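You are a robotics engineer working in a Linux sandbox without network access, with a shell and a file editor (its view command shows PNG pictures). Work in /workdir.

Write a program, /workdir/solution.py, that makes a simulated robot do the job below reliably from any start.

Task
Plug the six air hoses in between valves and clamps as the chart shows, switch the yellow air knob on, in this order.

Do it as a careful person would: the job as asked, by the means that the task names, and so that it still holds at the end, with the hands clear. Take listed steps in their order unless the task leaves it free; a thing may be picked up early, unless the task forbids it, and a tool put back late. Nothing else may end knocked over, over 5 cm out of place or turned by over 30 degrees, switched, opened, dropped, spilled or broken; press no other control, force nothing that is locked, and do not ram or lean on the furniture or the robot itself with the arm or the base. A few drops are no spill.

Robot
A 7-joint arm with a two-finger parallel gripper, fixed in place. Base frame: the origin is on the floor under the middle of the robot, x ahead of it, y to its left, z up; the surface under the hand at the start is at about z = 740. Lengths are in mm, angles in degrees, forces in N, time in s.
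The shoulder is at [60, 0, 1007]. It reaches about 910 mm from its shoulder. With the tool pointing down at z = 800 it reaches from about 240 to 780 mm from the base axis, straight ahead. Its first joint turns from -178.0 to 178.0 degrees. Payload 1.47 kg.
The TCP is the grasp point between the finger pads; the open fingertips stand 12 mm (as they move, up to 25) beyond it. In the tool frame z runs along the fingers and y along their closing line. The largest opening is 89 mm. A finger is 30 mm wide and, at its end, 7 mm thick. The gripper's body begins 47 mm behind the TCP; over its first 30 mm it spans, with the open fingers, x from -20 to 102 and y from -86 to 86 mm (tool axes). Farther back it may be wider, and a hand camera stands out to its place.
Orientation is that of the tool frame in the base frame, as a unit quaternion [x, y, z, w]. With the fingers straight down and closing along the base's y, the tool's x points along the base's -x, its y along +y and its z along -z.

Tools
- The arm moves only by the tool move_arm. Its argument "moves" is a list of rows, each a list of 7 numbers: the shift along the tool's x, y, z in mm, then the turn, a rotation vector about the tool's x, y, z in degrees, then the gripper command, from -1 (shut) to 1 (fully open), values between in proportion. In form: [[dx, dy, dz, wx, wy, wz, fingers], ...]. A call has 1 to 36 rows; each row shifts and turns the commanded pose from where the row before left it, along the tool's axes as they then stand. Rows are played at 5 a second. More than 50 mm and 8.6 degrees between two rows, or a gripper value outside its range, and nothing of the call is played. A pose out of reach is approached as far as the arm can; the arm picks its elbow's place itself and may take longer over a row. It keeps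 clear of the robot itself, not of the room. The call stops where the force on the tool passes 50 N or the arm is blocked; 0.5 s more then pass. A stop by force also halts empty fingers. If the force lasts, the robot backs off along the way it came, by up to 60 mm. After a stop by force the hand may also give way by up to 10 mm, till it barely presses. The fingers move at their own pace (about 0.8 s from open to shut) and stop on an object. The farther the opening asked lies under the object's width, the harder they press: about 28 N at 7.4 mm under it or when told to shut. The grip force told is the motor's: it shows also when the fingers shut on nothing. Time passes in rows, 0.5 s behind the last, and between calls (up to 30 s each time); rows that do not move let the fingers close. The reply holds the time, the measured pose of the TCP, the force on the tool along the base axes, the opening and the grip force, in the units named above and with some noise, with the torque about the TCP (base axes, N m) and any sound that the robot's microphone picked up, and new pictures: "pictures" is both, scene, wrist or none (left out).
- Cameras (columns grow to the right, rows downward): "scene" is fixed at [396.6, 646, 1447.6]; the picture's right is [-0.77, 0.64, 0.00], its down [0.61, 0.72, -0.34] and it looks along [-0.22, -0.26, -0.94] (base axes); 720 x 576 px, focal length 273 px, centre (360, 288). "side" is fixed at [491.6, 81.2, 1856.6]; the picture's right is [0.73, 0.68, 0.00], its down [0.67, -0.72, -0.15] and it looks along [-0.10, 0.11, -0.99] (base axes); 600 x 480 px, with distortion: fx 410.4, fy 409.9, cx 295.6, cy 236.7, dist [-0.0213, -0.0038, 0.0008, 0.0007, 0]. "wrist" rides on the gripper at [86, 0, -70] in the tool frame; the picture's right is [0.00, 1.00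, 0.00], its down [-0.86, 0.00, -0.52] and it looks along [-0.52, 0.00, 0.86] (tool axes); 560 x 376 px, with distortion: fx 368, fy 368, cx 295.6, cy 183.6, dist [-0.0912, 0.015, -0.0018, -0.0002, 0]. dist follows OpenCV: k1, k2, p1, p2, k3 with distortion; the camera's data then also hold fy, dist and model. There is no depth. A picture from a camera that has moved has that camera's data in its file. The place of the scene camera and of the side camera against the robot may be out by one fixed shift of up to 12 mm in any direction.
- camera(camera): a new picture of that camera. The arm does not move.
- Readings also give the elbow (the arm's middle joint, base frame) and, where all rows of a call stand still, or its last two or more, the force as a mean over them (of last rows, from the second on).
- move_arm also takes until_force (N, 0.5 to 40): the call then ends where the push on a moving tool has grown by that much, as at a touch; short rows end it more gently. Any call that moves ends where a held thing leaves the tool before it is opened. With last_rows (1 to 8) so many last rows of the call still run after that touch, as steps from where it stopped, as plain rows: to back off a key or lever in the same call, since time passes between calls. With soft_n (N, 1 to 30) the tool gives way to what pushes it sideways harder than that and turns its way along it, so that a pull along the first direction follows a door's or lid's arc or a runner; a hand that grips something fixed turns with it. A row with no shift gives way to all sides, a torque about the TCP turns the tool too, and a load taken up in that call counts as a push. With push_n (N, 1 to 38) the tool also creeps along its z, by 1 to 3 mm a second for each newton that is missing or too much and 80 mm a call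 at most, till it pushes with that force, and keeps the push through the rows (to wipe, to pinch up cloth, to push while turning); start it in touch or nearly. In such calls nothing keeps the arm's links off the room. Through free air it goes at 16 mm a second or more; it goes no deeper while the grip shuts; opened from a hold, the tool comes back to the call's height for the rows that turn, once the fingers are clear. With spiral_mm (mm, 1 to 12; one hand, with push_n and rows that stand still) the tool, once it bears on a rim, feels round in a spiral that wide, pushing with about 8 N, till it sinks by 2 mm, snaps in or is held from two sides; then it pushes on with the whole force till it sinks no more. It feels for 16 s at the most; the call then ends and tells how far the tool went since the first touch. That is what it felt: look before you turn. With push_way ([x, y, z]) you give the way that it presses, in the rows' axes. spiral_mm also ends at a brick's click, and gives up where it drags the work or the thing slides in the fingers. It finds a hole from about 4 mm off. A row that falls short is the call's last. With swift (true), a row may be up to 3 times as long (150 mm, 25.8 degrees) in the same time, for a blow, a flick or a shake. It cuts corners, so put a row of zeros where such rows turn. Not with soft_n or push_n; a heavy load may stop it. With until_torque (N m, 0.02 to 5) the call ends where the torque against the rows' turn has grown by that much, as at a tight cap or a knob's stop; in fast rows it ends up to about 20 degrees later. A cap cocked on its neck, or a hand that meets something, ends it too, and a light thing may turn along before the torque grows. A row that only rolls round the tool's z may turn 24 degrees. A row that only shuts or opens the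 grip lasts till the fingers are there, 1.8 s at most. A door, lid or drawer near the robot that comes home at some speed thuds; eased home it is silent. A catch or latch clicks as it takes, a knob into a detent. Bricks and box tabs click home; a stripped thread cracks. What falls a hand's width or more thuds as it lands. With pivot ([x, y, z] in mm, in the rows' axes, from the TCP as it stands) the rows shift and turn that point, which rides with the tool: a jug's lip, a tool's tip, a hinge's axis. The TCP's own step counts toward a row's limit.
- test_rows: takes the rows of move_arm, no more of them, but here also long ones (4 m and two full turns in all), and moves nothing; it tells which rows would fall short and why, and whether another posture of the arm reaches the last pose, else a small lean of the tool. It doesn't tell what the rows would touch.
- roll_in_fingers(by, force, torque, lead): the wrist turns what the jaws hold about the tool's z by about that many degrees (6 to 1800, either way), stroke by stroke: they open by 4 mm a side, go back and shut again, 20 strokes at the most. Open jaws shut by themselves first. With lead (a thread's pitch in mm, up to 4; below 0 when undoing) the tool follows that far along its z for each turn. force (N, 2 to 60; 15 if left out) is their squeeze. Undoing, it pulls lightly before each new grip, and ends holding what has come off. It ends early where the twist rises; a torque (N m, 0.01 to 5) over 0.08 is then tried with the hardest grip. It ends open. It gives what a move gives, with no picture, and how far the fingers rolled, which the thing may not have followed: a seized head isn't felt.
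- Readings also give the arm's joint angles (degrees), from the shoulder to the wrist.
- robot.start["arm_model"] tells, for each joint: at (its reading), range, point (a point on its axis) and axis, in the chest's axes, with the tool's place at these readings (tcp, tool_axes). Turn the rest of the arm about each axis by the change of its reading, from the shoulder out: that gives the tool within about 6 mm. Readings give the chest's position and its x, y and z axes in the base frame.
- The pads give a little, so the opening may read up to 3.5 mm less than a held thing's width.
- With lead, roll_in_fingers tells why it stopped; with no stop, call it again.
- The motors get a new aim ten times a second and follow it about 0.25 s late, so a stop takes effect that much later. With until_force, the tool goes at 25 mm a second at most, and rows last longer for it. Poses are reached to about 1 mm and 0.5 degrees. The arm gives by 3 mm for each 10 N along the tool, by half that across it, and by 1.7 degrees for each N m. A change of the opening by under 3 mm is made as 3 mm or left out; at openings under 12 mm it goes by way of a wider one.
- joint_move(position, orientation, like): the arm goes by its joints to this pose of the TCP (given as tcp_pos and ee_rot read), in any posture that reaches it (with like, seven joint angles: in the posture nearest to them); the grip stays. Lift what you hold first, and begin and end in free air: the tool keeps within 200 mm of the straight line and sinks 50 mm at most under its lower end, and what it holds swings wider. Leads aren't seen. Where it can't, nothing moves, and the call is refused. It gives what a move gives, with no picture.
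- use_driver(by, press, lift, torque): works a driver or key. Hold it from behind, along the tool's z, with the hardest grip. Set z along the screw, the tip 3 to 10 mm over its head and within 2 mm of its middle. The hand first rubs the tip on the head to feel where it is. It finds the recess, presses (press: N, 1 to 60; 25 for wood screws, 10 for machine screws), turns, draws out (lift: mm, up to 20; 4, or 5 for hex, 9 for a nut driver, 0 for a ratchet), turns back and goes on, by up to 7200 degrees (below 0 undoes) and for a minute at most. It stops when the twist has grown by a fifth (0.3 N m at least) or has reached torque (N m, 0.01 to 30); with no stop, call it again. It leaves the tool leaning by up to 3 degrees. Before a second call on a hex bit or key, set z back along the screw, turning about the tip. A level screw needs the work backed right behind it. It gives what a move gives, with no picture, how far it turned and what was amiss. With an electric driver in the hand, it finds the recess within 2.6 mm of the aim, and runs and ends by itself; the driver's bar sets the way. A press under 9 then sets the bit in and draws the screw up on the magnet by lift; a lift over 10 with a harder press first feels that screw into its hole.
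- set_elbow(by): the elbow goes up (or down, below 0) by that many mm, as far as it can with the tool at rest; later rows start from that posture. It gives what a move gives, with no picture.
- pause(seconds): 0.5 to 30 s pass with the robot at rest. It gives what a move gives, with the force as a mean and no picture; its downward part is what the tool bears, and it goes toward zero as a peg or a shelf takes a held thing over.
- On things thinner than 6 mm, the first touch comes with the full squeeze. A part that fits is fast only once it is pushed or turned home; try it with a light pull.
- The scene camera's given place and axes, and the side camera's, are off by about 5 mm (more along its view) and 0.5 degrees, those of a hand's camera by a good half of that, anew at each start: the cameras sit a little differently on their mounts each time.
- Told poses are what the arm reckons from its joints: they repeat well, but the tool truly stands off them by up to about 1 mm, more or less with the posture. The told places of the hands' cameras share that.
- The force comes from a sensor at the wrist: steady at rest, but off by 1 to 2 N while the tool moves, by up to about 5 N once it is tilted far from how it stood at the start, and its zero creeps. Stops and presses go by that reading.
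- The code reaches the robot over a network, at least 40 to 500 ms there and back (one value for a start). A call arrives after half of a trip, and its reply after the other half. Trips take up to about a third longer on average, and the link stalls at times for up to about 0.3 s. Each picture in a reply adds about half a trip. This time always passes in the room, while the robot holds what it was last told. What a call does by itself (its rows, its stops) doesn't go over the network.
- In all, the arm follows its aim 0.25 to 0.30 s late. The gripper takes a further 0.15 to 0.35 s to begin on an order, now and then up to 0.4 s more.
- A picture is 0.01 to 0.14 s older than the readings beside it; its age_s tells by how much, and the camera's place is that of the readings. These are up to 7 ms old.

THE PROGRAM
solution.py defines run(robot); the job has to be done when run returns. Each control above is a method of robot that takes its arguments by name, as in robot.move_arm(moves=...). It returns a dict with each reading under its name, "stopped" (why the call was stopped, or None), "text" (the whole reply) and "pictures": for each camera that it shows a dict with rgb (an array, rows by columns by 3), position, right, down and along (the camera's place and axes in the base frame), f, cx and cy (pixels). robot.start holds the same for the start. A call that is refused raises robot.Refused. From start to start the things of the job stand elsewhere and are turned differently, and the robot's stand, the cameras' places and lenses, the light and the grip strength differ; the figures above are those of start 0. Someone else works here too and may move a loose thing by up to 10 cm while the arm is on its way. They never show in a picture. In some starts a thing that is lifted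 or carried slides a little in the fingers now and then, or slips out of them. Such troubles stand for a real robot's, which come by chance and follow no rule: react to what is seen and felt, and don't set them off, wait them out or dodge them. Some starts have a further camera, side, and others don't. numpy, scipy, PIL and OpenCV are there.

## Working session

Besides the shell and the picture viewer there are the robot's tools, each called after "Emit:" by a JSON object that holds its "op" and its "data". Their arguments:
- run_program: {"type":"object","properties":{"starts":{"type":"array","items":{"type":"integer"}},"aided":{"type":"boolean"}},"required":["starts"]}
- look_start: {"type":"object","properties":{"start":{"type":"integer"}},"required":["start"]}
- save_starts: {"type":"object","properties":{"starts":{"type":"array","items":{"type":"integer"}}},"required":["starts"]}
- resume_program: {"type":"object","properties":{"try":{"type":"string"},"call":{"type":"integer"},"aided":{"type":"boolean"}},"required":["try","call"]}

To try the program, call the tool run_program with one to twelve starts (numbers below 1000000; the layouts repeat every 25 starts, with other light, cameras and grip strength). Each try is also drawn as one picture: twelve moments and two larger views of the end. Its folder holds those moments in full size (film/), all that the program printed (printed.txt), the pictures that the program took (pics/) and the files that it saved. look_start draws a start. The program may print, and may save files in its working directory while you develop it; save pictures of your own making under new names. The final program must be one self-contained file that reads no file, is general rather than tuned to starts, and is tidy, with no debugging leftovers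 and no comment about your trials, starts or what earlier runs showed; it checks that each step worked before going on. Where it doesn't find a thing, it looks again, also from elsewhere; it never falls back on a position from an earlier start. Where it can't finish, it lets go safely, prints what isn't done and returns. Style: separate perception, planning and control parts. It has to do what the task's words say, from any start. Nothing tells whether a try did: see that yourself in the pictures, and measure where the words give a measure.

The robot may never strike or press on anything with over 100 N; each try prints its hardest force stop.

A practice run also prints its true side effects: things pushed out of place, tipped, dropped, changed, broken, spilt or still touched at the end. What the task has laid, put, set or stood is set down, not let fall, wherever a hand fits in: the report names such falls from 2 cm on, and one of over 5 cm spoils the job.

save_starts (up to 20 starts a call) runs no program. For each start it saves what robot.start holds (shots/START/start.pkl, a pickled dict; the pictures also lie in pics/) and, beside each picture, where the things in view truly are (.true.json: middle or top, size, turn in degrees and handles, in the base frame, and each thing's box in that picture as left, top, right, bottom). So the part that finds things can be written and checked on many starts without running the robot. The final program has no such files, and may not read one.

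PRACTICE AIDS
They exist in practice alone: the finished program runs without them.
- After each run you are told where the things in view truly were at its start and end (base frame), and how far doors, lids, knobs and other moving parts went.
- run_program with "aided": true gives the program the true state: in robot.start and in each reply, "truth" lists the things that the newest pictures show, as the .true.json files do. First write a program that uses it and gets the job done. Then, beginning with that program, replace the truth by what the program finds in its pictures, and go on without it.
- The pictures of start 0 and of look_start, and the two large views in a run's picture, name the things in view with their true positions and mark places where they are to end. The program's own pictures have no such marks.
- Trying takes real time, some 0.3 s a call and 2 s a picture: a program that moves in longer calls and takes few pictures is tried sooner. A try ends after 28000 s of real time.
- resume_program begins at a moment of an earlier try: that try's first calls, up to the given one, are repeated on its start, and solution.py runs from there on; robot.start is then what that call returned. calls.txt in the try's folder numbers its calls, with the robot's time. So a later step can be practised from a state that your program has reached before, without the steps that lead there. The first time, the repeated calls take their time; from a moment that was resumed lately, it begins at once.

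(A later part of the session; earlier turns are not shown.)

```bash
cd /workdir; cat src/g_job.py
```

```text
# =================================================================================================
# The job
# =================================================================================================

MOST_TRIES = 9
SURE = 0.72


class Job:
    def __init__(self, robot):
        self.arm = Arm(robot)
        self.overviews = {name: View(picture) for name, picture in robot.start["pictures"].items()}
        self.room = None
        self.last_seen, self.laid = {}, []
        self.placings = {}
        self.failures = Counter()
        self.hoses, self.air_on = {}, False

    def look_from(self, poses):
        """A picture from the easiest of some (penalty, pose), or None if none can be reached."""
        for posture in best_viewpoints(self.room, poses, self.arm.joints)[:3]:
            try:
                self.arm.travel_to(self.room, posture)
            except Refusal:
                continue
            return self.arm.look()
        return None

    def look_down_at(self, u, v, z, reach, rolls):
        room = self.room
        return self.look_from([
            (tilt + 10 * k, looking_pose(room.place(u, v, z), room.way(0, tilt), reach,
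                                         room.way(roll)))
            for k, roll in enumerate(rolls) for tilt in (0, 10, 20, 30)])

    def find_panel(self):
        """Find the panel, and learn from it how the wrist camera is set."""
        cameras = [view.eye.p for name, view in self.overviews.items() if name != "wrist"]
        guesses = sorted(map(guess_panel, self.overviews.values()), key=lambda guess: -guess[0])
        sweep = [panel_frame(*(500 * heading(angle)), angle) for angle in (0, 45, -45)]
        for guess in [frame for _, frame in guesses] + sweep:
            room = self.room = Room(guess, cameras)
            views = [self.look_down_at(20, 0, 790, 380, (-60, 60, -120, 120))]
            if views[0] is None:
                continue
            guess = guess_panel(views[0])[1]
            if len(find_rings(views[0], guess)) < 6:
                continue
            room.panel = fit_panel(views, guess)[0]
            self.arm.white = plate_white(views[0], room.panel)
            for side in (1, -1):
                views.append(self.look_from([
                    (abs(angle - 90) / 3, looking_pose(room.place(10, 0, 790), room.way(
                        -side * angle, 25), 250, room.way(-side * angle)))
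                    for angle in (45, 60, 75, 90)]))
            room.panel, self.arm.mount = fit_panel([view for view in views if view], room.panel)
            self.arm.panel = room.panel
            return
        raise Setback("the panel was not found")

    def find_chart(self):
        room = self.room
        for v, reach in ((130, 430), (40, 480), (220, 480), (130, 370)):
            view = self.look_from([
                (0, looking_pose(room.place(250, v, 880), room.way(0, tilt), reach, sense * UP))
                for sense in (1, -1) for tilt in (45, 55)])
            if view and (chart := read_chart(view, room.panel)):
                return chart
        raise Setback("the chart could not be read")

    def half_of(self, colour):
        """On which side of the panel (1 or -1 along v) the hoses of a colour belong."""
        def tint(side):
            area = level_grid(self.room.panel, np.arange(-200.0, 150, 3),
                              side * np.arange(210.0, 480, 3), LYING_Z)
            return sum(view.sample(view.maps[colour], area).sum()
                       for view in self.overviews.values())

        return max((1, -1), key=tint)

    def loose_hoses(self, colour):
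        """How many hoses of a colour are in no port."""
        started = [*self.room.loose_arches, *(ports[0] for ports in self.room.arches)]
        return len(VALVES) - sum(tint == colour for _, tint in started)

    def survey_bench(self, colour):
        """Look for the hoses of a colour beside the panel; returns them and all plugs seen.

        The looks go to where hoses were last, to plugs whose hose is not yet traced, and further.
        """
        room, half = self.room, self.half_of(colour)
        usual = [room.place(u, half * v, LYING_Z) for u, v in (
            (0, 340), (-40, 445), (-130, 355), (130, 355), (0, 255), (0, 535), (0, -340))]
        hoses, plugs, views, seen = [], [], [], []
        while len(hoses) < min(self.loose_hoses(colour), len(VALVES) if len(seen) < 4 else 1):
            odd = [plug.at(-70) for plug in plugs if not any(plug in hose.plugs for hose in hoses)]
            spots = [spot for spot in odd + self.last_seen.get(colour, []) + usual
                     if all(distance(spot, other) > 55 for other in seen)]
            if not spots:
                break
            seen.append(spots[0])
            u, v, _ = room.panel.to_local(spots[0])
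            outward = 1 if v > 0 else -1
            if view := self.look_down_at(u, v - 65 * outward, LYING_Z, 460,
                                         -outward * np.array([90, 70, 110])):
                views.append(view)
                hoses, plugs = find_hoses(views, colour, room.panel)
        return hoses, plugs

    def remember(self, colour, lines):
        """Aim the next looks for a colour's hoses at these lines: at all, then at each."""
        self.last_seen[colour] = [(points.min(axis=0) + points.max(axis=0)) / 2
                                  for points in ([np.vstack(lines), *lines] if lines else [])]

    def look_round(self, place, views, reach=410):
        """Add to some pictures of a place one from another side."""
        view = self.look_from(side_views(self.room, place, views, reach))
        return views + [view] if view else views

    def survey_panel(self):
        views = []
        for _ in range(3):
            views = self.look_round(self.room.place(20, 0, 800), views, 440)
        return views

    def find_strays(self, colour, hoses):
        """The loose plugs of a colour on and near the panel that belong to none of these hoses."""
        room, known = self.room, bench_beads([], [plug for hose in hoses for plug in hose.plugs])
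        plugs = find_loose_plugs(self.survey_panel(), colour, room.panel, room.seated,
                                 (BENCH_FRONT, 270, -215, 215, 700, 1000))
        return [plug for sureness, plug in plugs
                if sureness > SURE and distance(known[:, :3], plug.centre).min(initial=99) > 12]

    def grasp(self, colour, take):
        """Take hold of a hose and lift it; returns its first plug in the tool's frame."""
        arm, room, plug, pose = self.arm, self.room, take.hose.plugs[0], take.pose
        arm.travel_to(room, take.posture)
        arm.go(take.lead_in(room)[-1], opening=take.opening)
        if take.from_bench and take.width == PLUG_WIDTH:
            seen, fit = fit_plug([arm.look()], colour, plug, room.panel, (0.02, 0.02, 5, 0.01, 1))
            if fit < 0.55 or distance(seen.centre, plug.centre) > 8:
                raise Setback("the hose is not where it was seen")
            swing = turn(UP, bearing(seen.axis) - bearing(plug.axis))
            pose = pose.turned(swing, plug.centre).shifted((seen.centre - plug.centre) * [1, 1, 0])
            plug = seen
        if take.from_bench:
            plug = Plug(plug.centre + arm.settle_on_bench(pose) * UP, plug.axis)
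        else:
            arm.reach_round(pose)
        arm.shut_on(take.width)
        held = plug.to_local(arm.pose)
        if take.port:
            arm.pull_out(plug.centre)
            room.unseat(take.port)
        if take.from_bench:
            arm.go(pose.raised(60), take.top, step=22)
        else:
            arm.creep(pose.raised(80), take.top)
        return held

    def set_down(self, way, opening):
        """Lower the held hose through some poses, and let go of it near the last one."""
        arm = self.arm
        arm.go(*way[:-1], step=22)
        arm.feel(way[-1].raised(-4), 3, step=3.5)
        arm.set_fingers(opening)
        arm.go(self.room.above(arm.pose.raised(90)))

    def fetch(self, colour, options, hoses, plugs):
        """Lay a hose where it can be picked, by the best of some ways to take it; tell if one did."""
        plan = plan_fetch(self.room, options, bench_beads(hoses, plugs), self.half_of(colour),
                          self.arm.joints)
        if plan:
            take, way, posture = plan
            self.remember(colour, [hose.line for hose in hoses])
            held = self.grasp(colour, take)
            self.arm.travel_to(self.room, posture, held)
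            self.set_down(way, take.width + 14)
            laid = held.to_world(way[-1])
            self.laid.append(laid.centre)
            self.remember(colour, [laid_line(laid, take.hose.side)]
                          + [hose.line for hose in hoses if hose is not take.hose])
        return plan is not None

    def repeat_cost(self, hose):
        """What speaks against moving a hose once more, above all by the same plug."""
        laid = np.reshape(self.laid, (-1, 3))
        return sum(50 * np.sum(distance(laid, plug.centre) < 25)
                   for plug in hose.plugs + hose.plugs[:1])

    def choose_take(self, colour, placings):
        """A way to pick a hose for plugging, once one has been moved to allow it where need be."""
        room = self.room
        least = min(placing.cost for placing in placings.values())
        for moved in range(6):
            hoses, plugs = self.survey_bench(colour)
            if len(hoses) < self.loose_hoses(colour):
                strays = self.find_strays(colour, hoses) or ([] if hoses or moved > 1 else plugs)
                options = [option for plug in strays[:4] for option in stray_options(room, plug)]
                if self.fetch(colour, options, hoses, plugs):
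                    continue
            beads = bench_beads(hoses, plugs)
            ends = [(placings[end.side].cost - least if end.side in placings else 100.0, end)
                    for hose in hoses for end in (hose, hose.reversed())]
            suited = [(cost + 80 * (not end.untwisted), end) for cost, end in ends
                      if end.side in placings]
            suited = [(cost, end) for cost, end in suited if cost < 15 + 25 * moved]
            if not hoses:
                suited = [(0.0, stub_hose(plug, side)) for plug in plugs for side in placings]
            if take := plan_pick(room, suited, beads, self.arm.joints):
                self.remember(colour, [hose.line for hose in hoses
                                       if take.hose.plugs[0] not in hose.plugs])
                return take
            options = [(cost * end.untwisted + extra + tangle_cost(end) + self.repeat_cost(end),
                        take, stiff) for cost, end in ends
                       for extra, take, stiff in pinch_options(room, end, beads)]
            if not self.fetch(colour, options, hoses, plugs):
                raise Setback(f"no {colour} hose can be taken" if hoses else f"no {colour} hose was found")
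        raise Setback(f"no {colour} hose came to lie so that it can be picked")

    def seat_plug(self, colour, port, grip, seat):
        """Put the plug that is held over its port into it."""
        arm, room = self.arm, self.room
        seen, fit = fit_held_plug(arm.look(), colour, grip, room.panel)
        if fit < 0.5:
            raise Setback("the plug does not lie well in the fingers")
        home = room.seated_plug(port)
        seat = holding_pose(seen, home, leaning(seat))
        seat = arm.enter_port(seat, home.centre)
        snapped = arm.push_home(seat, home.centre)
        deep = arm.pose.p[2] - seat.p[2] < 2
        arm.ease()
        if deep and not snapped:
            arm.set_fingers(OPENING)
            seat = holding_pose(FIRM_GRIP, home, leaning(seat))
            arm.reach_round(seat.raised(5))
            arm.shut_on(PLUG_WIDTH)
            snapped = arm.push_home(seat, home.centre)
            arm.ease()
        if not (snapped or deep and arm.holds_fast()):
            raise Setback("the plug did not go home")

    def withdraw(self):
        """Let go and get into open air, by another way if the hand catches on a hose."""
        arm = self.arm
        arm.set_fingers(max(arm.opening, OPENING))
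        if self.room.air_around(arm.joints) > 0:
            return
        start = arm.pose
        for way in plan_exits(self.room, start, arm.opening)[:5]:
            try:
                return arm.creep(*way)
            except Setback:
                passed = [pose for pose in way[:-1] if pose.p[2] < arm.pose.p[2] - 5]
                arm.play(passed[::-1] or way[:1], step=15)
        arm.play([self.room.above(arm.pose.raised(30))], step=15)

    def place(self, colour, take, placing):
        """Take a hose and put its first plug in; if that fails, lay it back on the bench."""
        arm, room = self.arm, self.room
        grip = pinched(self.grasp(colour, take))
        way, first = placing.way_in(room), placing.ports[0]
        try:
            found = best_posture(room, way + [placing.seat] + room.way_out(placing.seat), arm.joints)
            arm.travel_to(room, found[1] if found else placing.posture, grip)
            arm.go(way[1], step=22)
            arm.wait(2)
            arm.go(*way[2:], step=12)
            self.seat_plug(colour, first, grip, placing.seat)
        except Setback:
            if arm.holding and take.from_bench:
                arm.creep(arm.pose.raised(20), *(pose for pose in way[::-1]
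                                                 if pose.p[2] > arm.pose.p[2] + 20))
                arm.travel_to(room, plan_lift(room, take, arm.joints)[1], grip)
                self.set_down([take.pose.raised(30), take.pose], OPENING)
            raise
        room.seat_first(first, placing.landing)
        self.withdraw()

    def plug_in_first(self, colour, ports):
        state = (ports, frozenset(self.room.seated))
        if state not in self.placings:
            self.placings[state] = plan_placings(self.room, ports, BENCH_GRIP, USUAL_HANGS,
                                                 self.arm.joints)
        if not self.placings[state]:
            raise Setback("the ports cannot be reached")
        take = self.choose_take(colour, self.placings[state])
        self.place(colour, take, self.placings[state][take.hose.side])

    def replug(self, colour, ports, first):
        """Put a hose's first plug in anew, so that the other comes to stand elsewhere."""
        plan = plan_replugging(self.room, ports, first, self.arm.joints)
        if plan is None:
            raise Setback("the hose cannot be taken out again")
        self.place(colour, *plan)

    def find_loose_end(self, colour, first):
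        """The free plug of the hose that is plugged into a port, and the pictures taken of it.

        The hose is too stiff to let that plug lie flat, as those on the bench do.
        """
        room, (u, v, _) = self.room, PORTS[first]
        likely = room.loose_arches[first][-1, :3] - PLUG_TIP * UP
        views = self.look_round(likely, self.look_round(likely, []))
        for reach in (190, 250, 320):
            views = self.look_round(likely, views, 410 + max(reach - 210, 0))
            zone = (u - reach, u + reach, v - reach, v + reach, 700, 1000)
            found = find_loose_plugs(views, colour, room.panel, room.seated, zone, on_bench=False)
            if found and found[0][0] > SURE:
                break
        if not found:
            room.seat_first(first, hiding_place(room, first))
            raise DeadEnd("the loose plug was not found")
        _, plug = max(found, key=lambda pair: pair[0] - distance(pair[1].centre, likely) / 800)
        return plug, views

    def plug_in_second(self, colour, first, port, limit):
        arm, room = self.arm, self.room
        plug, views = self.find_loose_end(colour, first)
        room.seat_first(first, plug)
        plan = plan_transfer(room, plug, first, second_seatings(room, first, port), arm.joints, limit)
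        if plan is None:
            raise DeadEnd("the loose plug stands where it cannot be taken")
        arm.travel_to(room, plan.posture)
        arm.go(backed_off(plan.take), opening=OPENING, step=25)
        plug, fit = fit_plug(views + [arm.look()], colour, plug, room.panel)
        if fit < 0.55:
            raise Setback("the loose plug is not where it was seen")
        take, carry = holding_pose(plan.grip, plug, plan.take.R[:, 2]), plan.path()[1:-1]
        arm.reach_round(take)
        arm.shut_on(PLUG_WIDTH)
        grip = pinched(plug.to_local(arm.pose))
        try:
            arm.creep(*carry, plan.seat.raised(50))
            self.seat_plug(colour, port, grip, plan.seat)
        except Setback:
            if arm.holding:
                reached = np.argmin([distance(pose.p, arm.pose.p) for pose in carry])
                arm.play([arm.pose.raised(25), *carry[reached::-1]], step=15, spin=6)
                arm.feel(take.raised(-4), 3, step=3.5)
            raise
        room.seat_second(first, port)
        self.withdraw()

    def recover(self):
        """Set down what the hand may still hold, and get clear."""
        arm = self.arm
        if arm.holding:
            arm.feel(arm.pose.raised(BENCH_Z - arm.pose.p[2]), 3, step=5)
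        self.withdraw()

    def attempt(self, name, step, *arguments):
        """Try a step; after a setback get clear, or give up if it has failed too often."""
        try:
            return step(*arguments)
        except Setback as setback:
            print(f"Setback at {name}: {setback}")
            self.failures[name] += 1
            self.recover()
            if self.failures[name] >= MOST_TRIES:
                raise
            return setback

    def connect(self, name, ports):
        """Plug in a hose from wherever it is, and start it anew if its second plug will not go in."""
        room, colour = self.room, ports[0][1]
        if not room.seated.intersection(ports):
            self.attempt(name, self.plug_in_first, colour, ports)
            return
        first, second = sorted(ports, key=room.seated.__contains__, reverse=True)
        for _ in range(3):
            setback = self.attempt(name, self.plug_in_second, colour, first, second,
                                   320 + 50 * self.failures[name])
            if setback is None or second in room.seated:
                return
            if isinstance(setback, DeadEnd):
                break
        self.attempt(name, self.replug, colour, ports, first)

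    def check_plugs(self):
        """Look whether all plugs are still in, and forget those that are not."""
        room, views = self.room, self.survey_panel()
        gone = [port for port in sorted(room.seated)
                if any(shows_no_plug(view, room.seated_plug(port)) for view in views)]
        for port in gone:
            room.unseat(port)
        if gone:
            raise Setback(f"no plug shows in {gone}")

    def read_knob(self):
        for u, v in ((0, 0), (-30, -30), (30, -30)):
            view = self.look_down_at(KNOB[0] + u, KNOB[1] + v, KNOB[2], 300, (90, 45, 135, 180))
            angle = knob_angle(view, self.room.panel) if view else None
            if angle is not None:
                return angle
        raise Setback("the knob was not seen")

    def switch_on(self):
        arm, room = self.arm, self.room
        for _ in range(3):
            angle = self.read_knob()
            if angle > 80:
                return
            plan = plan_knob(room, angle if angle > 8 else 0.0, arm.joints)
            if plan is None:
                raise Setback("the knob cannot be reached")
            poses, posture = plan
            arm.travel_to(room, posture)
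            arm.go(poses[0].raised(40), opening=OPENING, step=30)
            arm.reach_round(poses[0])
            arm.shut_on(KNOB_WIDTH)
            arm.play(poses[1:], spin=3, until_torque=0.8)
            arm.set_fingers(OPENING)
            arm.creep(arm.pose.raised(40), room.above(arm.pose.raised(40)))
        raise Setback("the knob did not turn")

    def open_hoses(self):
        """The hoses that are not in yet, one that has been begun first."""
        seated = self.room.seated if self.room else set()
        return sorted((name for name, ports in self.hoses.items() if not seated.issuperset(ports)),
                      key=lambda name: seated.isdisjoint(self.hoses[name]))

    def do(self):
        self.find_panel()
        self.hoses = plan_order(self.find_chart())
        while not self.air_on:
            while names := self.open_hoses():
                self.connect(names[0], self.hoses[names[0]])
                if self.arm.heard("pop") or not self.open_hoses():
                    self.attempt("the check", self.check_plugs)
            self.air_on = self.attempt("the air knob", self.switch_on) is None


def run(robot):
    job = Job(robot)
    try:
        job.do()
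        print("Done: six hoses are plugged in and the air is on.")
    except Setback as setback:
        undone = job.open_hoses() if job.hoses else ["all six hoses"]
        print(f"Gave up, as {setback}. Not done: {', '.join(undone + ['the air knob'])}.")
```

```bash
cd /workdir; cat src/d_postures.py
```

```text
# =================================================================================================
# Planning
# =================================================================================================

FURNITURE = [(BENCH_FRONT, 600, -1000, 1000, 0, BENCH_Z), (470, 900, -1000, 1000, 0, 2000),
             (-1500, 900, 820, 1200, 0, 2000)]
ARCH_TOP = 995.0
HEADINGS = range(0, 360, 15)


@lru_cache(maxsize=None)
def hand_points(gap, spacing):
    """Points on the fingers and on the rest of the hand, in the tool frame."""
    return box_points(finger_boxes(gap), spacing / 2), box_points(body_boxes(gap), spacing)


def plug_beads(plug):
    """Balls that fill a plug, as rows of x, y, z and radius."""
    return np.column_stack([plug.at(np.array([-19.0, -12, -4, 4, 12, 20])), [5, 7, 7, 8, 4, 3]])


def hose_beads(line):
    points = along_line(line, np.arange(0, len(line) - 0.9, 0.5))
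    return np.column_stack([points, np.full(len(points), HOSE_RADIUS)])


def arch_beads(plug, other):
    """Balls along the likely arch of a hose between two plugs, wider where it is less sure."""
    t = np.linspace(0, 1, 41)[:, None]
    weights = np.hstack([(1 - t) ** 3, 3 * t * (1 - t) ** 2, 3 * t ** 2 * (1 - t), t ** 3])
    stations = -PLUG_TIP - np.outer(np.arange(20.0, 300, 8), [0, 1])
    lines = weights @ np.hstack([plug.at(stations), other.at(stations[:, ::-1])])
    lengths = np.cumsum(np.linalg.norm(np.diff(lines, axis=1, prepend=lines[:, :1]), axis=2), 1)
    best = np.abs(lengths[:, -1] - HOSE_LENGTH).argmin()
    even = np.interp(t[:, 0] * lengths[best, -1], lengths[best], np.arange(len(t)))
    return np.column_stack([along_line(lines[best], even), HOSE_RADIUS + 40 * np.minimum(t, 1 - t)])


def leaning(pose):
    """The level direction in which the fingers lean."""
    return unit(pose.R[:, 2] * [1, 1, 0])


def backed_off(pose, by=70.0):
    return pose.shifted(-by * pose.R[:, 2])


def densified(poses, step=60.0, spin=15.0):
    """The poses with so many between them that no step is longer or turns farther."""
    dense = [poses[0]]
    for a, b in zip(poses, poses[1:]):
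        count = int(np.ceil(max(distance(a.p, b.p) / step, np.linalg.norm(a.turn_to(b)) / spin)))
        dense += [a.towards(b, k / count) for k in range(1, count + 1)]
    return dense


class Room:
    """What the arm has to keep clear of."""

    def __init__(self, panel, cameras):
        self.panel, self.cameras = panel, np.array(cameras)
        self.seated = set()
        self.arches = {}
        self.loose_arches = {}

    def place(self, u, v, z):
        return self.panel.to_world(np.array([u, v, z], float))

    def way(self, angle, tilt=90.0):
        """A direction that leans from straight down towards an angle in the panel's frame."""
        return (np.sin(np.radians(tilt)) * self.panel.R @ heading(angle)
                - np.cos(np.radians(tilt)) * UP)

    def seated_plug(self, port):
        return Plug(self.panel.to_world(PORTS[port]) + SEATED_HEIGHT * UP, -UP)

    def seat_first(self, port, loose):
        """Note a hose with one plug in a port and the other loose."""
        self.seated.add(port)
        self.loose_arches[port] = arch_beads(self.seated_plug(port), loose)

    def seat_second(self, first, port):
        self.seated.add(port)
        del self.loose_arches[first]
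        self.arches[first, port] = arch_beads(self.seated_plug(first), self.seated_plug(port))

    def unseat(self, port):
        self.seated.remove(port)
        self.loose_arches.pop(port, None)
        for ports in [ports for ports in self.arches if port in ports]:
            del self.arches[ports]
            self.seat_first(ports[ports[0] == port], self.seated_plug(port))

    def furniture_distance(self, points):
        local = self.panel.to_local(points)
        u, v, z = np.moveaxis(local, -1, 0)
        chart = np.maximum.reduce([0.95 * (CHART_FOOT + 0.3 * (z - BENCH_Z) - u), z - 1040,
                                   -220 - v, v - 420])
        cameras = distance(points[..., None, :], self.cameras).min(axis=-1) - 50
        return np.minimum.reduce([box_distance(local, FURNITURE), chart, cameras])

    def solid_distance(self, points):
        plugs = [(u - 7, u + 7, v - 7, v + 7, 700, z + SEATED_HEIGHT + PLUG_TIP)
                 for u, v, z in (PORTS[port] for port in self.seated)]
        gaps = self.furniture_distance(points)
        local = self.panel.to_local(points)
        low = local[..., 2] < 840
        gaps[low] = np.minimum(gaps[low], box_distance(local[low], PANEL_PARTS + plugs))
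        return gaps

    def open_distance(self, points):
        """The distance from the furniture and from all space that the panel's hoses may take."""
        spaces = [(-110, 180, -150, 150, 700, 900 if self.seated else 830)]
        for beads in [*self.arches.values(), *self.loose_arches.values()]:
            local = self.panel.to_local(beads[:, :3])
            (u, v, _), (far_u, far_v, _) = local.min(axis=0) - 35, local.max(axis=0) + 35
            spaces.append((u, far_u, v, far_v, 700, ARCH_TOP))
        return np.minimum(self.furniture_distance(points),
                          box_distance(self.panel.to_local(points), spaces))

    def brushing(self, poses, gap, beads=()):
        """For each pose, how much the hand brushes hoses; infinite where it meets a solid."""
        p, R = np.array([pose.p for pose in poses])[:, None], np.array([pose.R for pose in poses])
        fingers, body = (self.solid_distance(p + points @ np.swapaxes(R, 1, 2)).min(axis=1)
                         for points in hand_points(gap, 16))
        beads = np.vstack([np.reshape(beads, (-1, 4)), *self.arches.values()])
        apart = box_distance((beads[:, :3] - p) @ R, finger_boxes(gap) + body_boxes(gap))
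        closeness = np.clip(1 - apart / (2 * beads[:, 3] + 4), 0, 1.5).max(axis=1, initial=0)
        return np.where((fingers > 2.5) & (body > 5), 200 * closeness ** 2, np.inf)

    def pressing(self, plug, other):
        """How far the hose between two plugs would have to press down those that are in."""
        beads = np.vstack([arch_beads(plug, other), plug_beads(other)])[:, None]
        under = np.vstack([np.empty((0, 4)), *self.arches.values()])
        over = ramp(distance(beads[..., :2], under[:, :2]), 22 + under[:, 3], 8)
        return (over * (under[:, 2] + 2 * HOSE_RADIUS - beads[..., 2])).max(initial=0)

    def above(self, pose):
        """A pose raised into open air, and drawn towards the robot as far as its reach demands."""
        outline = pose.to_world(np.vstack(hand_points(FULL_GAP, 200)))
        for inward in (0, 30, 60, 90, 120):
            shifts = np.outer(np.arange(0.0, 400, 20), UP) - inward * heading(bearing(pose.p))
            clear = self.open_distance(outline + shifts[:, None]).min(axis=1) > 20
            high = pose.shifted(shifts[clear.argmax() if clear.any() else -1])
            if len(inverse_kinematics(high)) > 25:
                break
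        return high

    def way_out(self, pose):
        """From a pose at a plug, back along the fingers and then up into open air."""
        out = backed_off(pose)
        return [out, self.above(out)]

    def reach_cost(self, pose):
        q = inverse_kinematics(pose)
        q = q[::len(q) // 40 + 1]
        return posture_cost(q[self.arm_clearance(q) > 0]).min(initial=np.inf)

    def arm_clearance(self, q):
        """How far the links keep from the room, and the hand from the robot itself."""
        origins, axes = link_frames(q)
        upper = segment_points(origins[..., 0, :], origins[..., 3, :], 4)
        crook = origins[..., 3, :] + axes[..., 3, :, 0] * LINK_A[4]
        fore = segment_points(crook, origins[..., 4, :], 5)
        flange = origins[..., 6, :] - axes[..., 6, :, 2] * LINK_D[6]
        wrist = np.stack([origins[..., 4, :], flange], axis=-2)
        links = np.concatenate([upper[..., 1:, :], fore, wrist], axis=-2)
        corners = np.array([[0, 0, 0], [0, 0, -80], [0, 0, -150], [80, 0, -82.0]])
        hand = origins[..., 6:, :] + corners @ np.swapaxes(axes[..., 6, :, :], -1, -2)
        column = np.broadcast_to(segment_points(SHOULDER - 330 * UP, SHOULDER, 5),
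                                 upper.shape[:-2] + (5, 3))
        trunk = np.concatenate([column, upper], axis=-2)
        outer = np.concatenate([hand, wrist], axis=-2)
        return np.minimum.reduce([
            self.furniture_distance(links).min(axis=-1) - 70,
            distance(np.concatenate([links, hand], axis=-2)[..., :2], MAST).min(axis=-1) - 140,
            distance(outer[..., None, :], trunk[..., None, :, :]).min(axis=(-1, -2)) - 140,
            distance(hand[..., None, :], fore[..., None, :, :]).min(axis=(-1, -2)) - 95])

    def air_around(self, q, held=None):
        """How far arm and hand keep from everything, and the hose of a held plug if there is one.

        That hose also has to hang over the bench.
        """
        origins, axes = link_frames(q)
        tcp, R = origins[..., 6, :], axes[..., 6, :, :]
        outline = np.vstack(hand_points(FULL_GAP, 200)) @ np.swapaxes(R, -1, -2)
        gaps = [self.open_distance(tcp[..., None, :] + outline).min(axis=-1) - 10,
                self.arm_clearance(q)]
        if held is not None:
            end = tcp - (280 + 100 * R[..., 2, :] @ held.axis)[..., None] * UP
            gaps += [self.open_distance(end), self.panel.to_local(end)[..., 0] - BENCH_FRONT]
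        return np.minimum.reduce(gaps)


def posture_cost(q):
    """Low for a posture with the elbow up, the wrist bent the usual way and no joint near a limit."""
    elbow = link_frames(q)[0][..., 3, 2]
    return (2 * np.maximum(25 - joint_margin(q), 0) + 60 * ramp(q[..., 5], 25, -15)
            + 0.3 * np.maximum(SHOULDER[2] + 150 - elbow, 0)
            + 0.2 * np.maximum(np.abs(q[..., 2]) - 70, 0))


def travel(q, other):
    return np.abs(q - other).max(axis=-1) + 0.3 * np.abs(q - other).sum(axis=-1)


def best_posture(room, poses, near):
    """The posture for the first pose from which the arm follows all: (cost, first, last) or None."""
    q = inverse_kinematics(poses[0])
    q = q[room.arm_clearance(q) > 0]
    if not len(q):
        return None
    effort = 0.15 * travel(q, near)
    order = np.argsort(effort + posture_cost(q))[:120]
    chosen = order[::max(len(order) // 30, 1)]
    trail, kept = track(q[chosen], densified(poses))
    kept &= (room.arm_clearance(trail) > 0).all(axis=0)
    jerk = np.abs(np.diff(trail, axis=0, prepend=trail[:1])).max(axis=(0, 2))
    cost = effort[chosen] + posture_cost(trail).max(axis=0) + np.maximum(jerk - 20, 0)
    best = np.where(kept & (jerk < 50), cost, np.inf).argmin()
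    return (cost[best], trail[0, best], trail[-1, best]) if kept[best] and jerk[best] < 50 else None


def tipping(q):
    """By how many degrees the hand is rolled or tilted too far for a hose that hangs from it.

    A hose that is swung over sideways keeps a kink.
    """
    height = link_frames(q)[1][..., 6, 2, :]
    roll, tilt = np.degrees(np.arcsin(np.clip([np.abs(height[..., 1]), height[..., 2]], -1, 1)))
    return np.maximum(roll - 15, tilt + 25)


def upright_postures(start, goal):
    """Postures between two others in which the fingers point straight down."""
    places, found = link_frames(np.array([start, goal]))[0][:, 6], []
    line = segment_points(start, goal, 9)
    for place, rise, yaw in itertools.product(segment_points(*places, 3), (20, 100), HEADINGS[::2]):
        R = np.column_stack([heading(yaw), heading(yaw - 90), -UP])
        q = inverse_kinematics(Pose(place + rise * UP, R))
        found += list(q[np.argsort(travel(q[:, None], line).min(axis=1))[:2]])
    return np.reshape(found, (-1, 7))


def route_stops(room, start, goal, held):
    """The two ends, and postures in open air that may serve between them."""
    chance = np.random.default_rng(0)
    vias = (start + chance.uniform(0, 1, (900, 1)) * (goal - start)
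            + chance.normal(0, 1, (900, 7)) * chance.choice([8, 16, 30, 50], (900, 1)))
    if held is not None:
        vias = np.vstack([upright_postures(start, goal), vias[tipping(vias) < 0]])
    vias = vias[(joint_margin(vias) > 5) & (room.air_around(vias, held) > 15)]
    return np.vstack([start, goal, vias[:200]])


def plan_route(room, start, goal, held=None):
    """Postures that lead through open air to the goal, also for a held plug's hose; or None."""
    stops = route_stops(room, start, goal, held)
    least = np.clip(room.air_around(stops[:2], held).min(), -15, 0) - 3

    @lru_cache(maxsize=None)
    def passable(a, b):
        path = segment_points(stops[a], stops[b], 26)[1:-1]
        return room.air_around(path, held).min() > least

    places = link_frames(stops)[0][:, 6]
    costs = 20 + travel(stops[:, None], stops) + 0.1 * distance(places[:, None], places)
    if held is not None:
        tipped = np.max([tipping(share * stops[:, None] + (1 - share) * stops)
                         for share in (1 / 8, 2 / 8, 3 / 8, 4 / 8)], axis=0)
        costs += 3 * np.maximum(tipped, tipped.T).clip(0) ** 2
    for _ in range(1500):
        lengths, before = dijkstra(costs, indices=1, return_predecessors=True)
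        if not np.isfinite(lengths[0]):
            break
        route = [0]
        while route[-1] != 1:
            route.append(before[route[-1]])
        blocked = [step for step in zip(route, route[1:]) if not passable(*step)]
        if not blocked:
            return list(stops[route[1:]])
        for a, b in blocked:
            costs[a, b] = costs[b, a] = np.inf
    return None


def swings_wide(start, goal):
    """Whether the tool strays far from the straight line between two postures."""
    path = link_frames(segment_points(start, goal, 15))[0][:, 6]
    line = segment_points(path[0], path[-1], 40)
    return (distance(path[:, None], line).min(axis=1).max() > 160
            or path[:, 2].min() < line[:, 2].min() - 35 or np.abs(goal - start).max() > 150)


def looking_pose(target, way, reach, down):
    """The tool's pose with its camera looking this way at a target; down is the picture's."""
    way = unit(way)
    right = unit(np.cross(down, way))
    R = np.column_stack([right, np.cross(way, right), way]) @ LENS_AXES
    return Pose(target - reach * way - R @ LENS_PLACE, Rotation.from_matrix(R).as_matrix())


def best_viewpoints(room, poses, near):
    """The postures for those of some (penalty, pose) that lie in open air, the easiest first."""
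    options = []
    for penalty, pose in sorted(poses, key=lambda pair: pair[0]):
        if len(options) > 2 and penalty > min(cost for cost, _ in options) - 25:
            break
        found = best_posture(room, [pose], near)
        if found and room.air_around(found[1]) > 0:
            options.append((penalty + found[0], found[1]))
    return [posture for _, posture in sorted(options, key=lambda option: option[0])]


def side_views(room, place, earlier, reach):
    """Poses to see a plug near a place from a new side and past the panel's parts: (penalty, pose)."""
    spots = place + np.array([15 * heading(angle) - depth * UP
                              for angle in range(0, 360, 60) for depth in (0, 12)])
    spots = spots[box_distance(room.panel.to_local(spots), PANEL_PARTS) > 0]
    poses = []
    for angle, tilt in itertools.product(range(-140, 141, 20), (30, 42, 54)):
        way = room.way(angle, tilt)
        eye = place - reach * way
        hidden = box_range(room.panel, PANEL_PARTS, eye, unit(spots - eye)) < distance(spots, eye)
        apart = [angle_between(way, view.eye.R[:, 2]) for view in earlier]
        penalty = (15 * hidden.sum() + abs(tilt - 50) + 4 * max(50 - min(apart, default=50), 0)
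                   + 2 * max(max(apart, default=0) - 90, 0))
        poses += [(penalty, looking_pose(place, way, reach, room.way(angle + roll)))
                  for roll in (0, 70, -70)]
    return poses
```

```bash
cd /workdir; cat src/f_control.py; cat dev/logs.py; cat dev/tap.py
```

```text
# =================================================================================================
# Control
# =================================================================================================

# Rounds of places at which a plug feels for its port: (along the fingers' lean, aside).
PROBES = (((1.5, 0), (4.5, 0), (-1.5, 0)),
          ((0, 0), (3, 0), (7, 0), (-4, 0), (1.5, 2.5), (1.5, -2.5)),
          ((1.5, 0), (5, 2), (5, -2), (-2, 2), (-2, -2), (10, 0), (-7, 0)))


class Setback(Exception):
    """A step did not work."""


class Refusal(Setback):
    """The arm cannot get to a posture from where it is."""


class DeadEnd(Setback):
    """Trying the same step again would not help."""


class Arm:
    """Moves the hand, keeps the latest readings and takes the wrist camera's pictures."""

    def __init__(self, robot):
        self.robot = robot
        self.mount, self.white, self.panel = np.zeros(6), np.ones(3), None
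        self.sounds = ""
        self.note(robot.start)
        self.opening, self.tare = self.gap, self.force

    def note(self, reply):
        self.reply = reply
        self.pose = Pose(np.array(reply["tcp_pos"], float),
                         Rotation.from_quat(reply["ee_rot"]).as_matrix())
        self.joints = np.array(reply["joint angles"], float)
        self.force = np.array(reply["contact_force"], float)
        self.gap = float(reply["finger_gap"])
        self.sounds += str(reply.get("heard") or "")

    def heard(self, sound):
        """Whether there was such a sound since this was last asked."""
        before, self.sounds = self.sounds, self.sounds.replace(sound, "")
        return before != self.sounds

    @property
    def holding(self):
        return self.opening == 0 and self.gap > 2

    def rows(self, poses, step, spin):
        path = densified([self.pose] + poses, step, spin)
        grip = float(np.clip(2 * self.opening / FULL_GAP - 1, -1, 1))
        return [[*a.to_local(b.p).tolist(), *(a.turn_to(b) @ a.R).tolist(), grip]
                for a, b in zip(path, path[1:])] or [[0.0] * 6 + [grip]]

    def play(self, poses, step=40.0, spin=8.0, **options):
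        """Move through poses; tell whether the arm was stopped on the way."""
        rows = self.rows(poses, step, spin)
        for first in range(0, len(rows), 36):
            self.note(self.robot.move_arm(moves=rows[first:first + 36], **options))
            if self.reply["stopped"]:
                return True
        return False

    def go(self, *poses, step=40.0, spin=8.0, opening=None, **options):
        """Move through poses, which nothing should hinder."""
        self.opening = self.opening if opening is None else opening
        if self.play(list(poses), step, spin, **options):
            raise Setback(f"the arm was stopped: {self.reply['stopped']}")
        missed = np.linalg.norm(self.pose.turn_to(poses[-1]))
        if distance(self.pose.p, poses[-1].p) > 10 or missed > 4:
            raise Setback("the arm fell short")

    def creep(self, *poses):
        """Move through poses near the hoses, so gently that catching on one pulls no plug out."""
        self.go(*poses, step=20, spin=6, until_force=6)

    def feel(self, pose, force, step=2.0):
        """Move towards a pose till the tool meets a force; tell whether it did."""
        return self.play([pose], step, until_force=force)

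    def set_fingers(self, opening):
        self.opening = opening
        self.play([])

    def wait(self, seconds):
        self.note(self.robot.pause(seconds=seconds))

    def swing(self, posture, splits=3):
        """Go to a posture by the joints, in parts where the whole is too much."""
        origins, axes = link_frames(posture)
        if not (splits and swings_wide(self.joints, posture)):
            try:
                self.note(self.robot.joint_move(
                    position=origins[6].tolist(), like=posture.tolist(),
                    orientation=Rotation.from_matrix(axes[6]).as_quat().tolist()))
            except self.robot.Refused as refusal:
                if not splits:
                    raise Refusal(f"a joint move was refused: {refusal}") from refusal
            else:
                if self.reply["stopped"]:
                    raise Setback(f"the arm was stopped: {self.reply['stopped']}")
                return
        self.swing((self.joints + posture) / 2, splits - 1)
        self.swing(posture, splits - 1)

    def travel_to(self, room, posture, held=None):
        route = (plan_route(room, self.joints, posture, held)
                 or plan_route(room, self.joints, posture))
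        if route is None:
            raise Refusal("no way through open air")
        for via in route:
            self.swing(via)

    def shut_on(self, width):
        """Shut the fingers, and check that they hold something this wide."""
        self.set_fingers(0.0)
        if not width - 3.6 < self.gap < width + 3:
            raise Setback(f"the fingers shut to {self.gap:.0f} mm instead of {width:.0f} mm")

    def reach_round(self, pose):
        """Bring the open fingers round something, gently."""
        if distance(self.pose.p, pose.p) > 35:
            self.go(self.pose.towards(pose, 1 - 30 / distance(self.pose.p, pose.p)), step=15)
        self.feel(pose, 4, step=4)
        if distance(self.pose.p, pose.p) > 4:
            raise Setback("the fingers met something")

    def settle_on_bench(self, pose):
        """Lower the fingers round something till they almost touch the bench.

        Returns how much higher than expected the thing lies.
        """
        self.go(pose.raised(14))
        self.feel(pose.raised(-4), 3)
        height = self.pose.p[2] - pose.p[2]
        if height > 2.5:
            raise Setback("the fingers came down on something")
        self.go(pose.raised(height + 1.2))
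        return height + 2.5

    def touch_port(self, seat, along, aside):
        """Touch a port lightly with the held plug; returns how far the hand stays over its seat."""
        aim = seat.shifted(along * leaning(seat) + aside * seat.R[:, 1])
        self.go(self.pose.raised(max(aim.p[2] + 17 - self.pose.p[2], 0)), aim.raised(18), step=15)
        self.tare = self.force
        self.feel(aim.raised(9), 3, step=0.5)
        return self.pose.p[2] - aim.p[2]

    def enter_port(self, seat, port):
        """Find the port's hole by light touches, and work the plug into it.

        A hard touch beside the hole would swivel the plug between the pads. Returns the seat at
        the height that the touches tell.
        """
        self.go(seat.raised(24), step=15)
        for offsets in PROBES:
            heights = {}
            for offset in offsets:
                heights[offset] = self.touch_port(seat, *offset)
                if heights[offset] < max(11.5, max(heights.values()) - 1.6):
                    break
            deepest = min(heights, key=heights.get)
            if heights[deepest] < heights[offset] - 0.2:
                self.touch_port(seat, *deepest)
            seat = seat.raised(max(max(heights.values()) - 15, 0))
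            self.bear(4, self.pose)
            for along, push, about in ((0, 5, None), (0, 8, None), (0, 9, port), (-2, 9, port),
                                       (2, 9, port)):
                self.bear(push, seat.shifted(along * leaning(seat)), about)
                if self.pose.p[2] - seat.p[2] < 8.8:
                    return seat
            self.ease()
        raise Setback("the plug did not find its port")

    def bear(self, push, seat, about=None):
        """Step towards pushing down with a force, and twist to and fro about a point.

        The hand gives way along its closing line. Across that it keeps over the seat, since the
        plug could swivel between the pads.
        """
        force, forward, side = self.force - self.tare, leaning(seat), seat.R[:, 1]
        shift = (0.25 * (force @ side) * side - np.clip(0.6 * (push - force[2]), -5, 5) * UP
                 + (0.1 * force + 0.7 * (seat.p - self.pose.p)) @ forward * forward)
        aim = Pose(self.pose.p + shift, seat.R)
        twists = [] if about is None else [TWIST, -TWIST, 0]
        self.play([aim] + [aim.turned(turn(UP, angle), about) for angle in twists], spin=4)

    def push_home(self, seat, port):
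        """Press the plug ever harder, twisting it so that it does not bind; tell if it snapped in."""
        self.heard("snap")
        self.bear(10, seat)
        for along, push in ((0, 16), (0, 19), (-2, 17), (2, 17), (0, 22), (-3.5, 19), (3.5, 19),
                            (0, 25)):
            for about in (None, port):
                self.bear(push, seat.shifted(along * leaning(seat)), about)
                if self.heard("snap"):
                    return True
        return False

    def ease(self):
        """Take the push off the held plug."""
        for _ in range(3):
            if abs(self.force[2] - self.tare[2]) > 4:
                self.bear(2, self.pose)

    def holds_fast(self):
        """Try the held plug with a light pull."""
        low = self.pose
        self.feel(low.raised(7), 4, step=0.7)
        fast = self.pose.p[2] - low.p[2] < 5.5
        self.go(low, step=2)
        return fast

    def pull_out(self, port):
        """Draw the held plug out of its port."""
        seat, self.tare = self.pose, self.force
        for pull, about in itertools.product((10, 14, 18, 22, 26), (None, None, port)):
            self.bear(-pull, seat, about)
            if self.heard("pop") or self.pose.p[2] - seat.p[2] > 12:
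                return
        self.ease()
        raise Setback("the plug did not come out")

    def look(self):
        reply = self.robot.camera(camera="wrist")
        self.sounds += str(reply.get("heard") or "")
        view = View(reply["pictures"]["wrist"], self.pose, self.gap)
        view.correct(self.mount, self.white, self.panel)
        return view

from lib import *
import pickle, glob
def read(run):
    return pickle.load(open(f'/workdir/runs/{run}/log.pkl','rb'))
def views_of(log, mount=np.zeros(6), white=np.ones(3), P=None):
    out=[]; last=None
    for i,(name,kw,r) in enumerate(log):
        if 'tcp_pos' in r: last=r
        if i and 'wrist' in r.get('pictures',{}):
            v=View(r['pictures']['wrist'],Pose(np.array(last['tcp_pos']),Rotation.from_quat(last['ee_rot']).as_matrix()),last['finger_gap']); v.correct(mount,white,P); v.call=i; out.append(v)
    return out
def surveys():
    for d in sorted(glob.glob('/workdir/runs/00[89]_*')):
        run=d.split('/')[-1]; log,notes=read(run); p,R,mount,white=notes[0]
        vs=views_of(log,mount,white); 
        yield run.split('start')[1], Pose(p,R), vs, ({'blue':vs[3:5],'red':vs[6:8]} if len(vs)==8 else {'blue':vs[3:4],'red':vs[5:6]})
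def sheet(ims,cols,name='a'):
    h=max(i.shape[0] for i in ims); w=max(i.shape[1] for i in ims); M=np.zeros((h*-(-len(ims)//cols),w*cols,3),np.uint8)
    for k,i in enumerate(ims): M[k//cols*h:k//cols*h+i.shape[0],k%cols*w:k%cols*w+i.shape[1]]=np.clip(i,0,255)
    cv2.imwrite(f'/workdir/tmp/{name}.png',M[...,::-1])
def label(im,t):
    im=np.ascontiguousarray(np.clip(im,0,255).astype(np.uint8)); cv2.putText(im,str(t),(3,16),0,0.55,(255,255,0),2); return im
np.set_printoptions(suppress=True, precision=1, linewidth=200)
def thaw(x):
    if isinstance(x,tuple) and len(x)==2 and isinstance(x[0],str) and isinstance(x[1],dict) and x[0] in globals(): 
        try: return globals()[x[0]](**{k:thaw(v) for k,v in x[1].items()})
        except TypeError: return {k:thaw(v) for k,v in x[1].items()}
    if isinstance(x,tuple) and len(x)==6 and isinstance(x[0],str) and x[0]=='room':
        r=Room(thaw(x[1]),x[5]); r.seated,r.arches=x[2:4]; r.loose_arches=x[4] if isinstance(x[4],dict) else {}; return r
    if isinstance(x,(list,tuple)): return type(x)(thaw(v) for v in x)
    if isinstance(x,dict): return {k:thaw(v) for k,v in x.items()}
    return x
class Run:
    def __init__(s,run):
        s.name=run; s.log,notes=read(run); s.notes=[(n,a,thaw(args),thaw(r),b) for n,a,args,r,b in notes]
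        fp=[n for n in s.notes if n[0]=='fit_panel']; s.P,s.mount=fp[-1][3]; s.white=[n for n in s.notes if n[0]=='plate_white'][-1][3]
        s.views={v.call:v for v in views_of(s.log,s.mount,s.white,s.P)}
    def pose(s,i):
        while 'tcp_pos' not in s.log[i][2]: i-=1
        r=s.log[i][2]; return Pose(np.array(r['tcp_pos']),Rotation.from_quat(r['ee_rot']).as_matrix())
    def of(s,name): return [n for n in s.notes if n[0]==name]
    def truth(s,i,zmin=752): return [(t['name'][0],s.P.to_local(np.array(t['centre'])).round(),t['tilt']) for t in s.log[i][2].get('truth',[]) if 'plug' in t['name'] and t['centre'][2]>zmin]
    def dump(s,a=1,b=None,q=False):
        for i in range(a,min(b or len(s.log),len(s.log))):
            n,kw,r=s.log[i]
            if 'refused' in r: print(i,n,'REFUSED',np.round(kw.get('like',0))); continue
            if n=='camera': print(i,'camera',*['%s%s%s'%t for t in s.truth(i)]); continue
            p=s.pose(i); z=p.R[:,2]@s.P.R
            print(i,n[:4],len(kw.get('moves',[])),kw.get('until_force',''),'t',r['time_s'],s.P.to_local(p.p),'psi %.0f tilt %.0f cam %.0f'%(bearing(z),angle_between(z,-UP),bearing(p.R[:,0]@s.P.R)),'F',np.array(r['contact_force'])@s.P.R,'gap',r['finger_gap'],r.get('heard',''),(r['stopped'] or '')[:60],np.round(r['joint angles']).astype(int) if q else '')
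    def pics(s,calls,cols=3,scale=1,name='a'):
        sheet([label(cv2.resize(s.views[c].rgb,None,fx=scale,fy=scale),c) for c in calls],cols,name)
def story(r,a=0,b=10**6):
    """events and changes of the plugs over the panel"""
    ev={}
    for n in r.notes:
        if n[0] in ('plug_in_first','plug_in_second','unplug','replug','grasp','seat_plug','set_down','recover','switch_on','check_plugs'):
            ev.setdefault(n[1],[]).insert(0,n[0]+(' '+''.join(n[2][2]) if n[0]=='seat_plug' else ''))
            if isinstance(n[3],tuple) and n[3] and isinstance(n[3][0],str) and n[3][0]=='Setback' and n[0] in('plug_in_first','plug_in_second','switch_on'): ev.setdefault(n[4],[]).insert(0,'!!'+n[3][1][:40])
    last={}
    for i,(n,kw,x) in enumerate(r.log):
        if not a<=i<b: continue
        out=list(ev.get(i,[]))
        for c,p,t in r.truth(i):
            if abs(p[1])>200: continue
            key=next((k for k,v in last.items() if v[0]==c and distance(v[1],p)<1.8 and abs(v[2]-t)<5),None)
            if key is None: out.append('%s(%d,%d,%d)%d'%(c,*p,t)); last={k:v for k,v in last.items() if not(v[0]==c and distance(v[1],p)<8)}; last[i,len(out)]=(c,p,t)
        if x.get('heard'): out.append(str(x['heard']))
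        if out: print(i,' '.join(out),end=' | ')
    print()
def arches(r,a=0,b=10**6):
    """changes of the hoses over the panel: centroid, top"""
    last=[]
    for i,(n,kw,x) in enumerate(r.log):
        if not a<=i<b: continue
        out=[]
        for t in x.get('truth',[]):
            if 'air hose' in t['name']:
                c=r.P.to_local(np.array(t['centre'])); k=np.append(c,t['top_z'])
                if abs(c[1])<200 and 760<c[2]<960 and not any(n==t['name'] and distance(k,o)<7 for n,o in last):
                    last=[(n,o) for n,o in last if not(n==t['name'] and distance(k,o)<25)]+[(t['name'],k)]; out.append('%s(%d,%d,%d)^%d'%(t['name'][0],*k))
        if out: print(i,*out,end=' | ')
    print()

# ---- dev only ----
import pickle, time, traceback
NOTES = []
class Tap:
    def __init__(s, robot):
        s._r = robot; s.start = robot.start; s.Refused = robot.Refused; s.log = [('start', {}, robot.start)]; s.t0 = time.time()
    def __getattr__(s, name):
        f = getattr(s._r, name)
        def call(**kw):
            try: r = f(**kw)
            except s.Refused as e:
                s.log.append((name, kw, {'refused': str(e)})); print('REFUSED', name, str(e)[:100]); raise
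            s.log.append((name, kw, r)); return r
        return call
def _plain(x, d=0):
    if isinstance(x, View): return ('view', getattr(x, 'call', None))
    if isinstance(x, Room): return ('room', _plain(x.panel), set(x.seated), dict(x.arches), dict(x.loose_arches), x.cameras)
    if hasattr(x, '__dataclass_fields__'): return (type(x).__name__, {k: _plain(getattr(x, k)) for k in x.__dataclass_fields__})
    if isinstance(x, (list, tuple)): return type(x)(_plain(v) for v in x)
    if isinstance(x, dict): return {k: _plain(v) for k, v in x.items()}
    if isinstance(x, set): return set(x)
    if isinstance(x, (Job, Arm)): return None
    return x
_depth = [0]
def _spy(f, name, deep=True):
    def g(*a, **k):
        n = len(TAP.log); args = _plain(a); t = time.process_time(); _depth[0] += deep
        try: r = f(*a, **k)
        except Setback as e:
            NOTES.append((name, n, args, ('Setback', str(e)), len(TAP.log))); raise
        finally: _depth[0] -= deep
        if not _depth[0]: NOTES.append((name, n, args, _plain(r), len(TAP.log)))
        return r
    return g
for _n in 'fit_panel plate_white read_chart find_hoses fit_plug fit_held_plug find_loose_plugs knob_angle plan_pick plan_fetch plan_placings plan_transfer plan_knob plan_replugging'.split() + globals().get('SPIED', []):
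    if _n in globals(): globals()[_n] = _spy(globals()[_n], _n)
for _c in (Job, Arm):
    for _n in 'grasp enter_port set_down seat_plug plug_in_first plug_in_second switch_on push_home holds_fast recover shut_on replug place check_plugs withdraw'.split():
        if hasattr(_c, _n): setattr(_c, _n, _spy(getattr(_c, _n), _n, False))
_look = Arm.look
def _l(self):
    v = _look(self); v.call = len(TAP.log) - 1; return v
Arm.look = _l
_run = run
def run(robot):
    global TAP
    TAP = t = Tap(robot)
    try: _run(t)
    except Exception: print(traceback.format_exc()[-900:])
    finally:
        last = [r for _, _, r in t.log if 'time_s' in r][-1]
        print('real %.0f cpu %.0f robot %.0f calls %d' % (time.time() - t.t0, time.process_time(), last['time_s'], len(t.log)))
        pickle.dump((t.log, NOTES), open('log.pkl', 'wb'))
```

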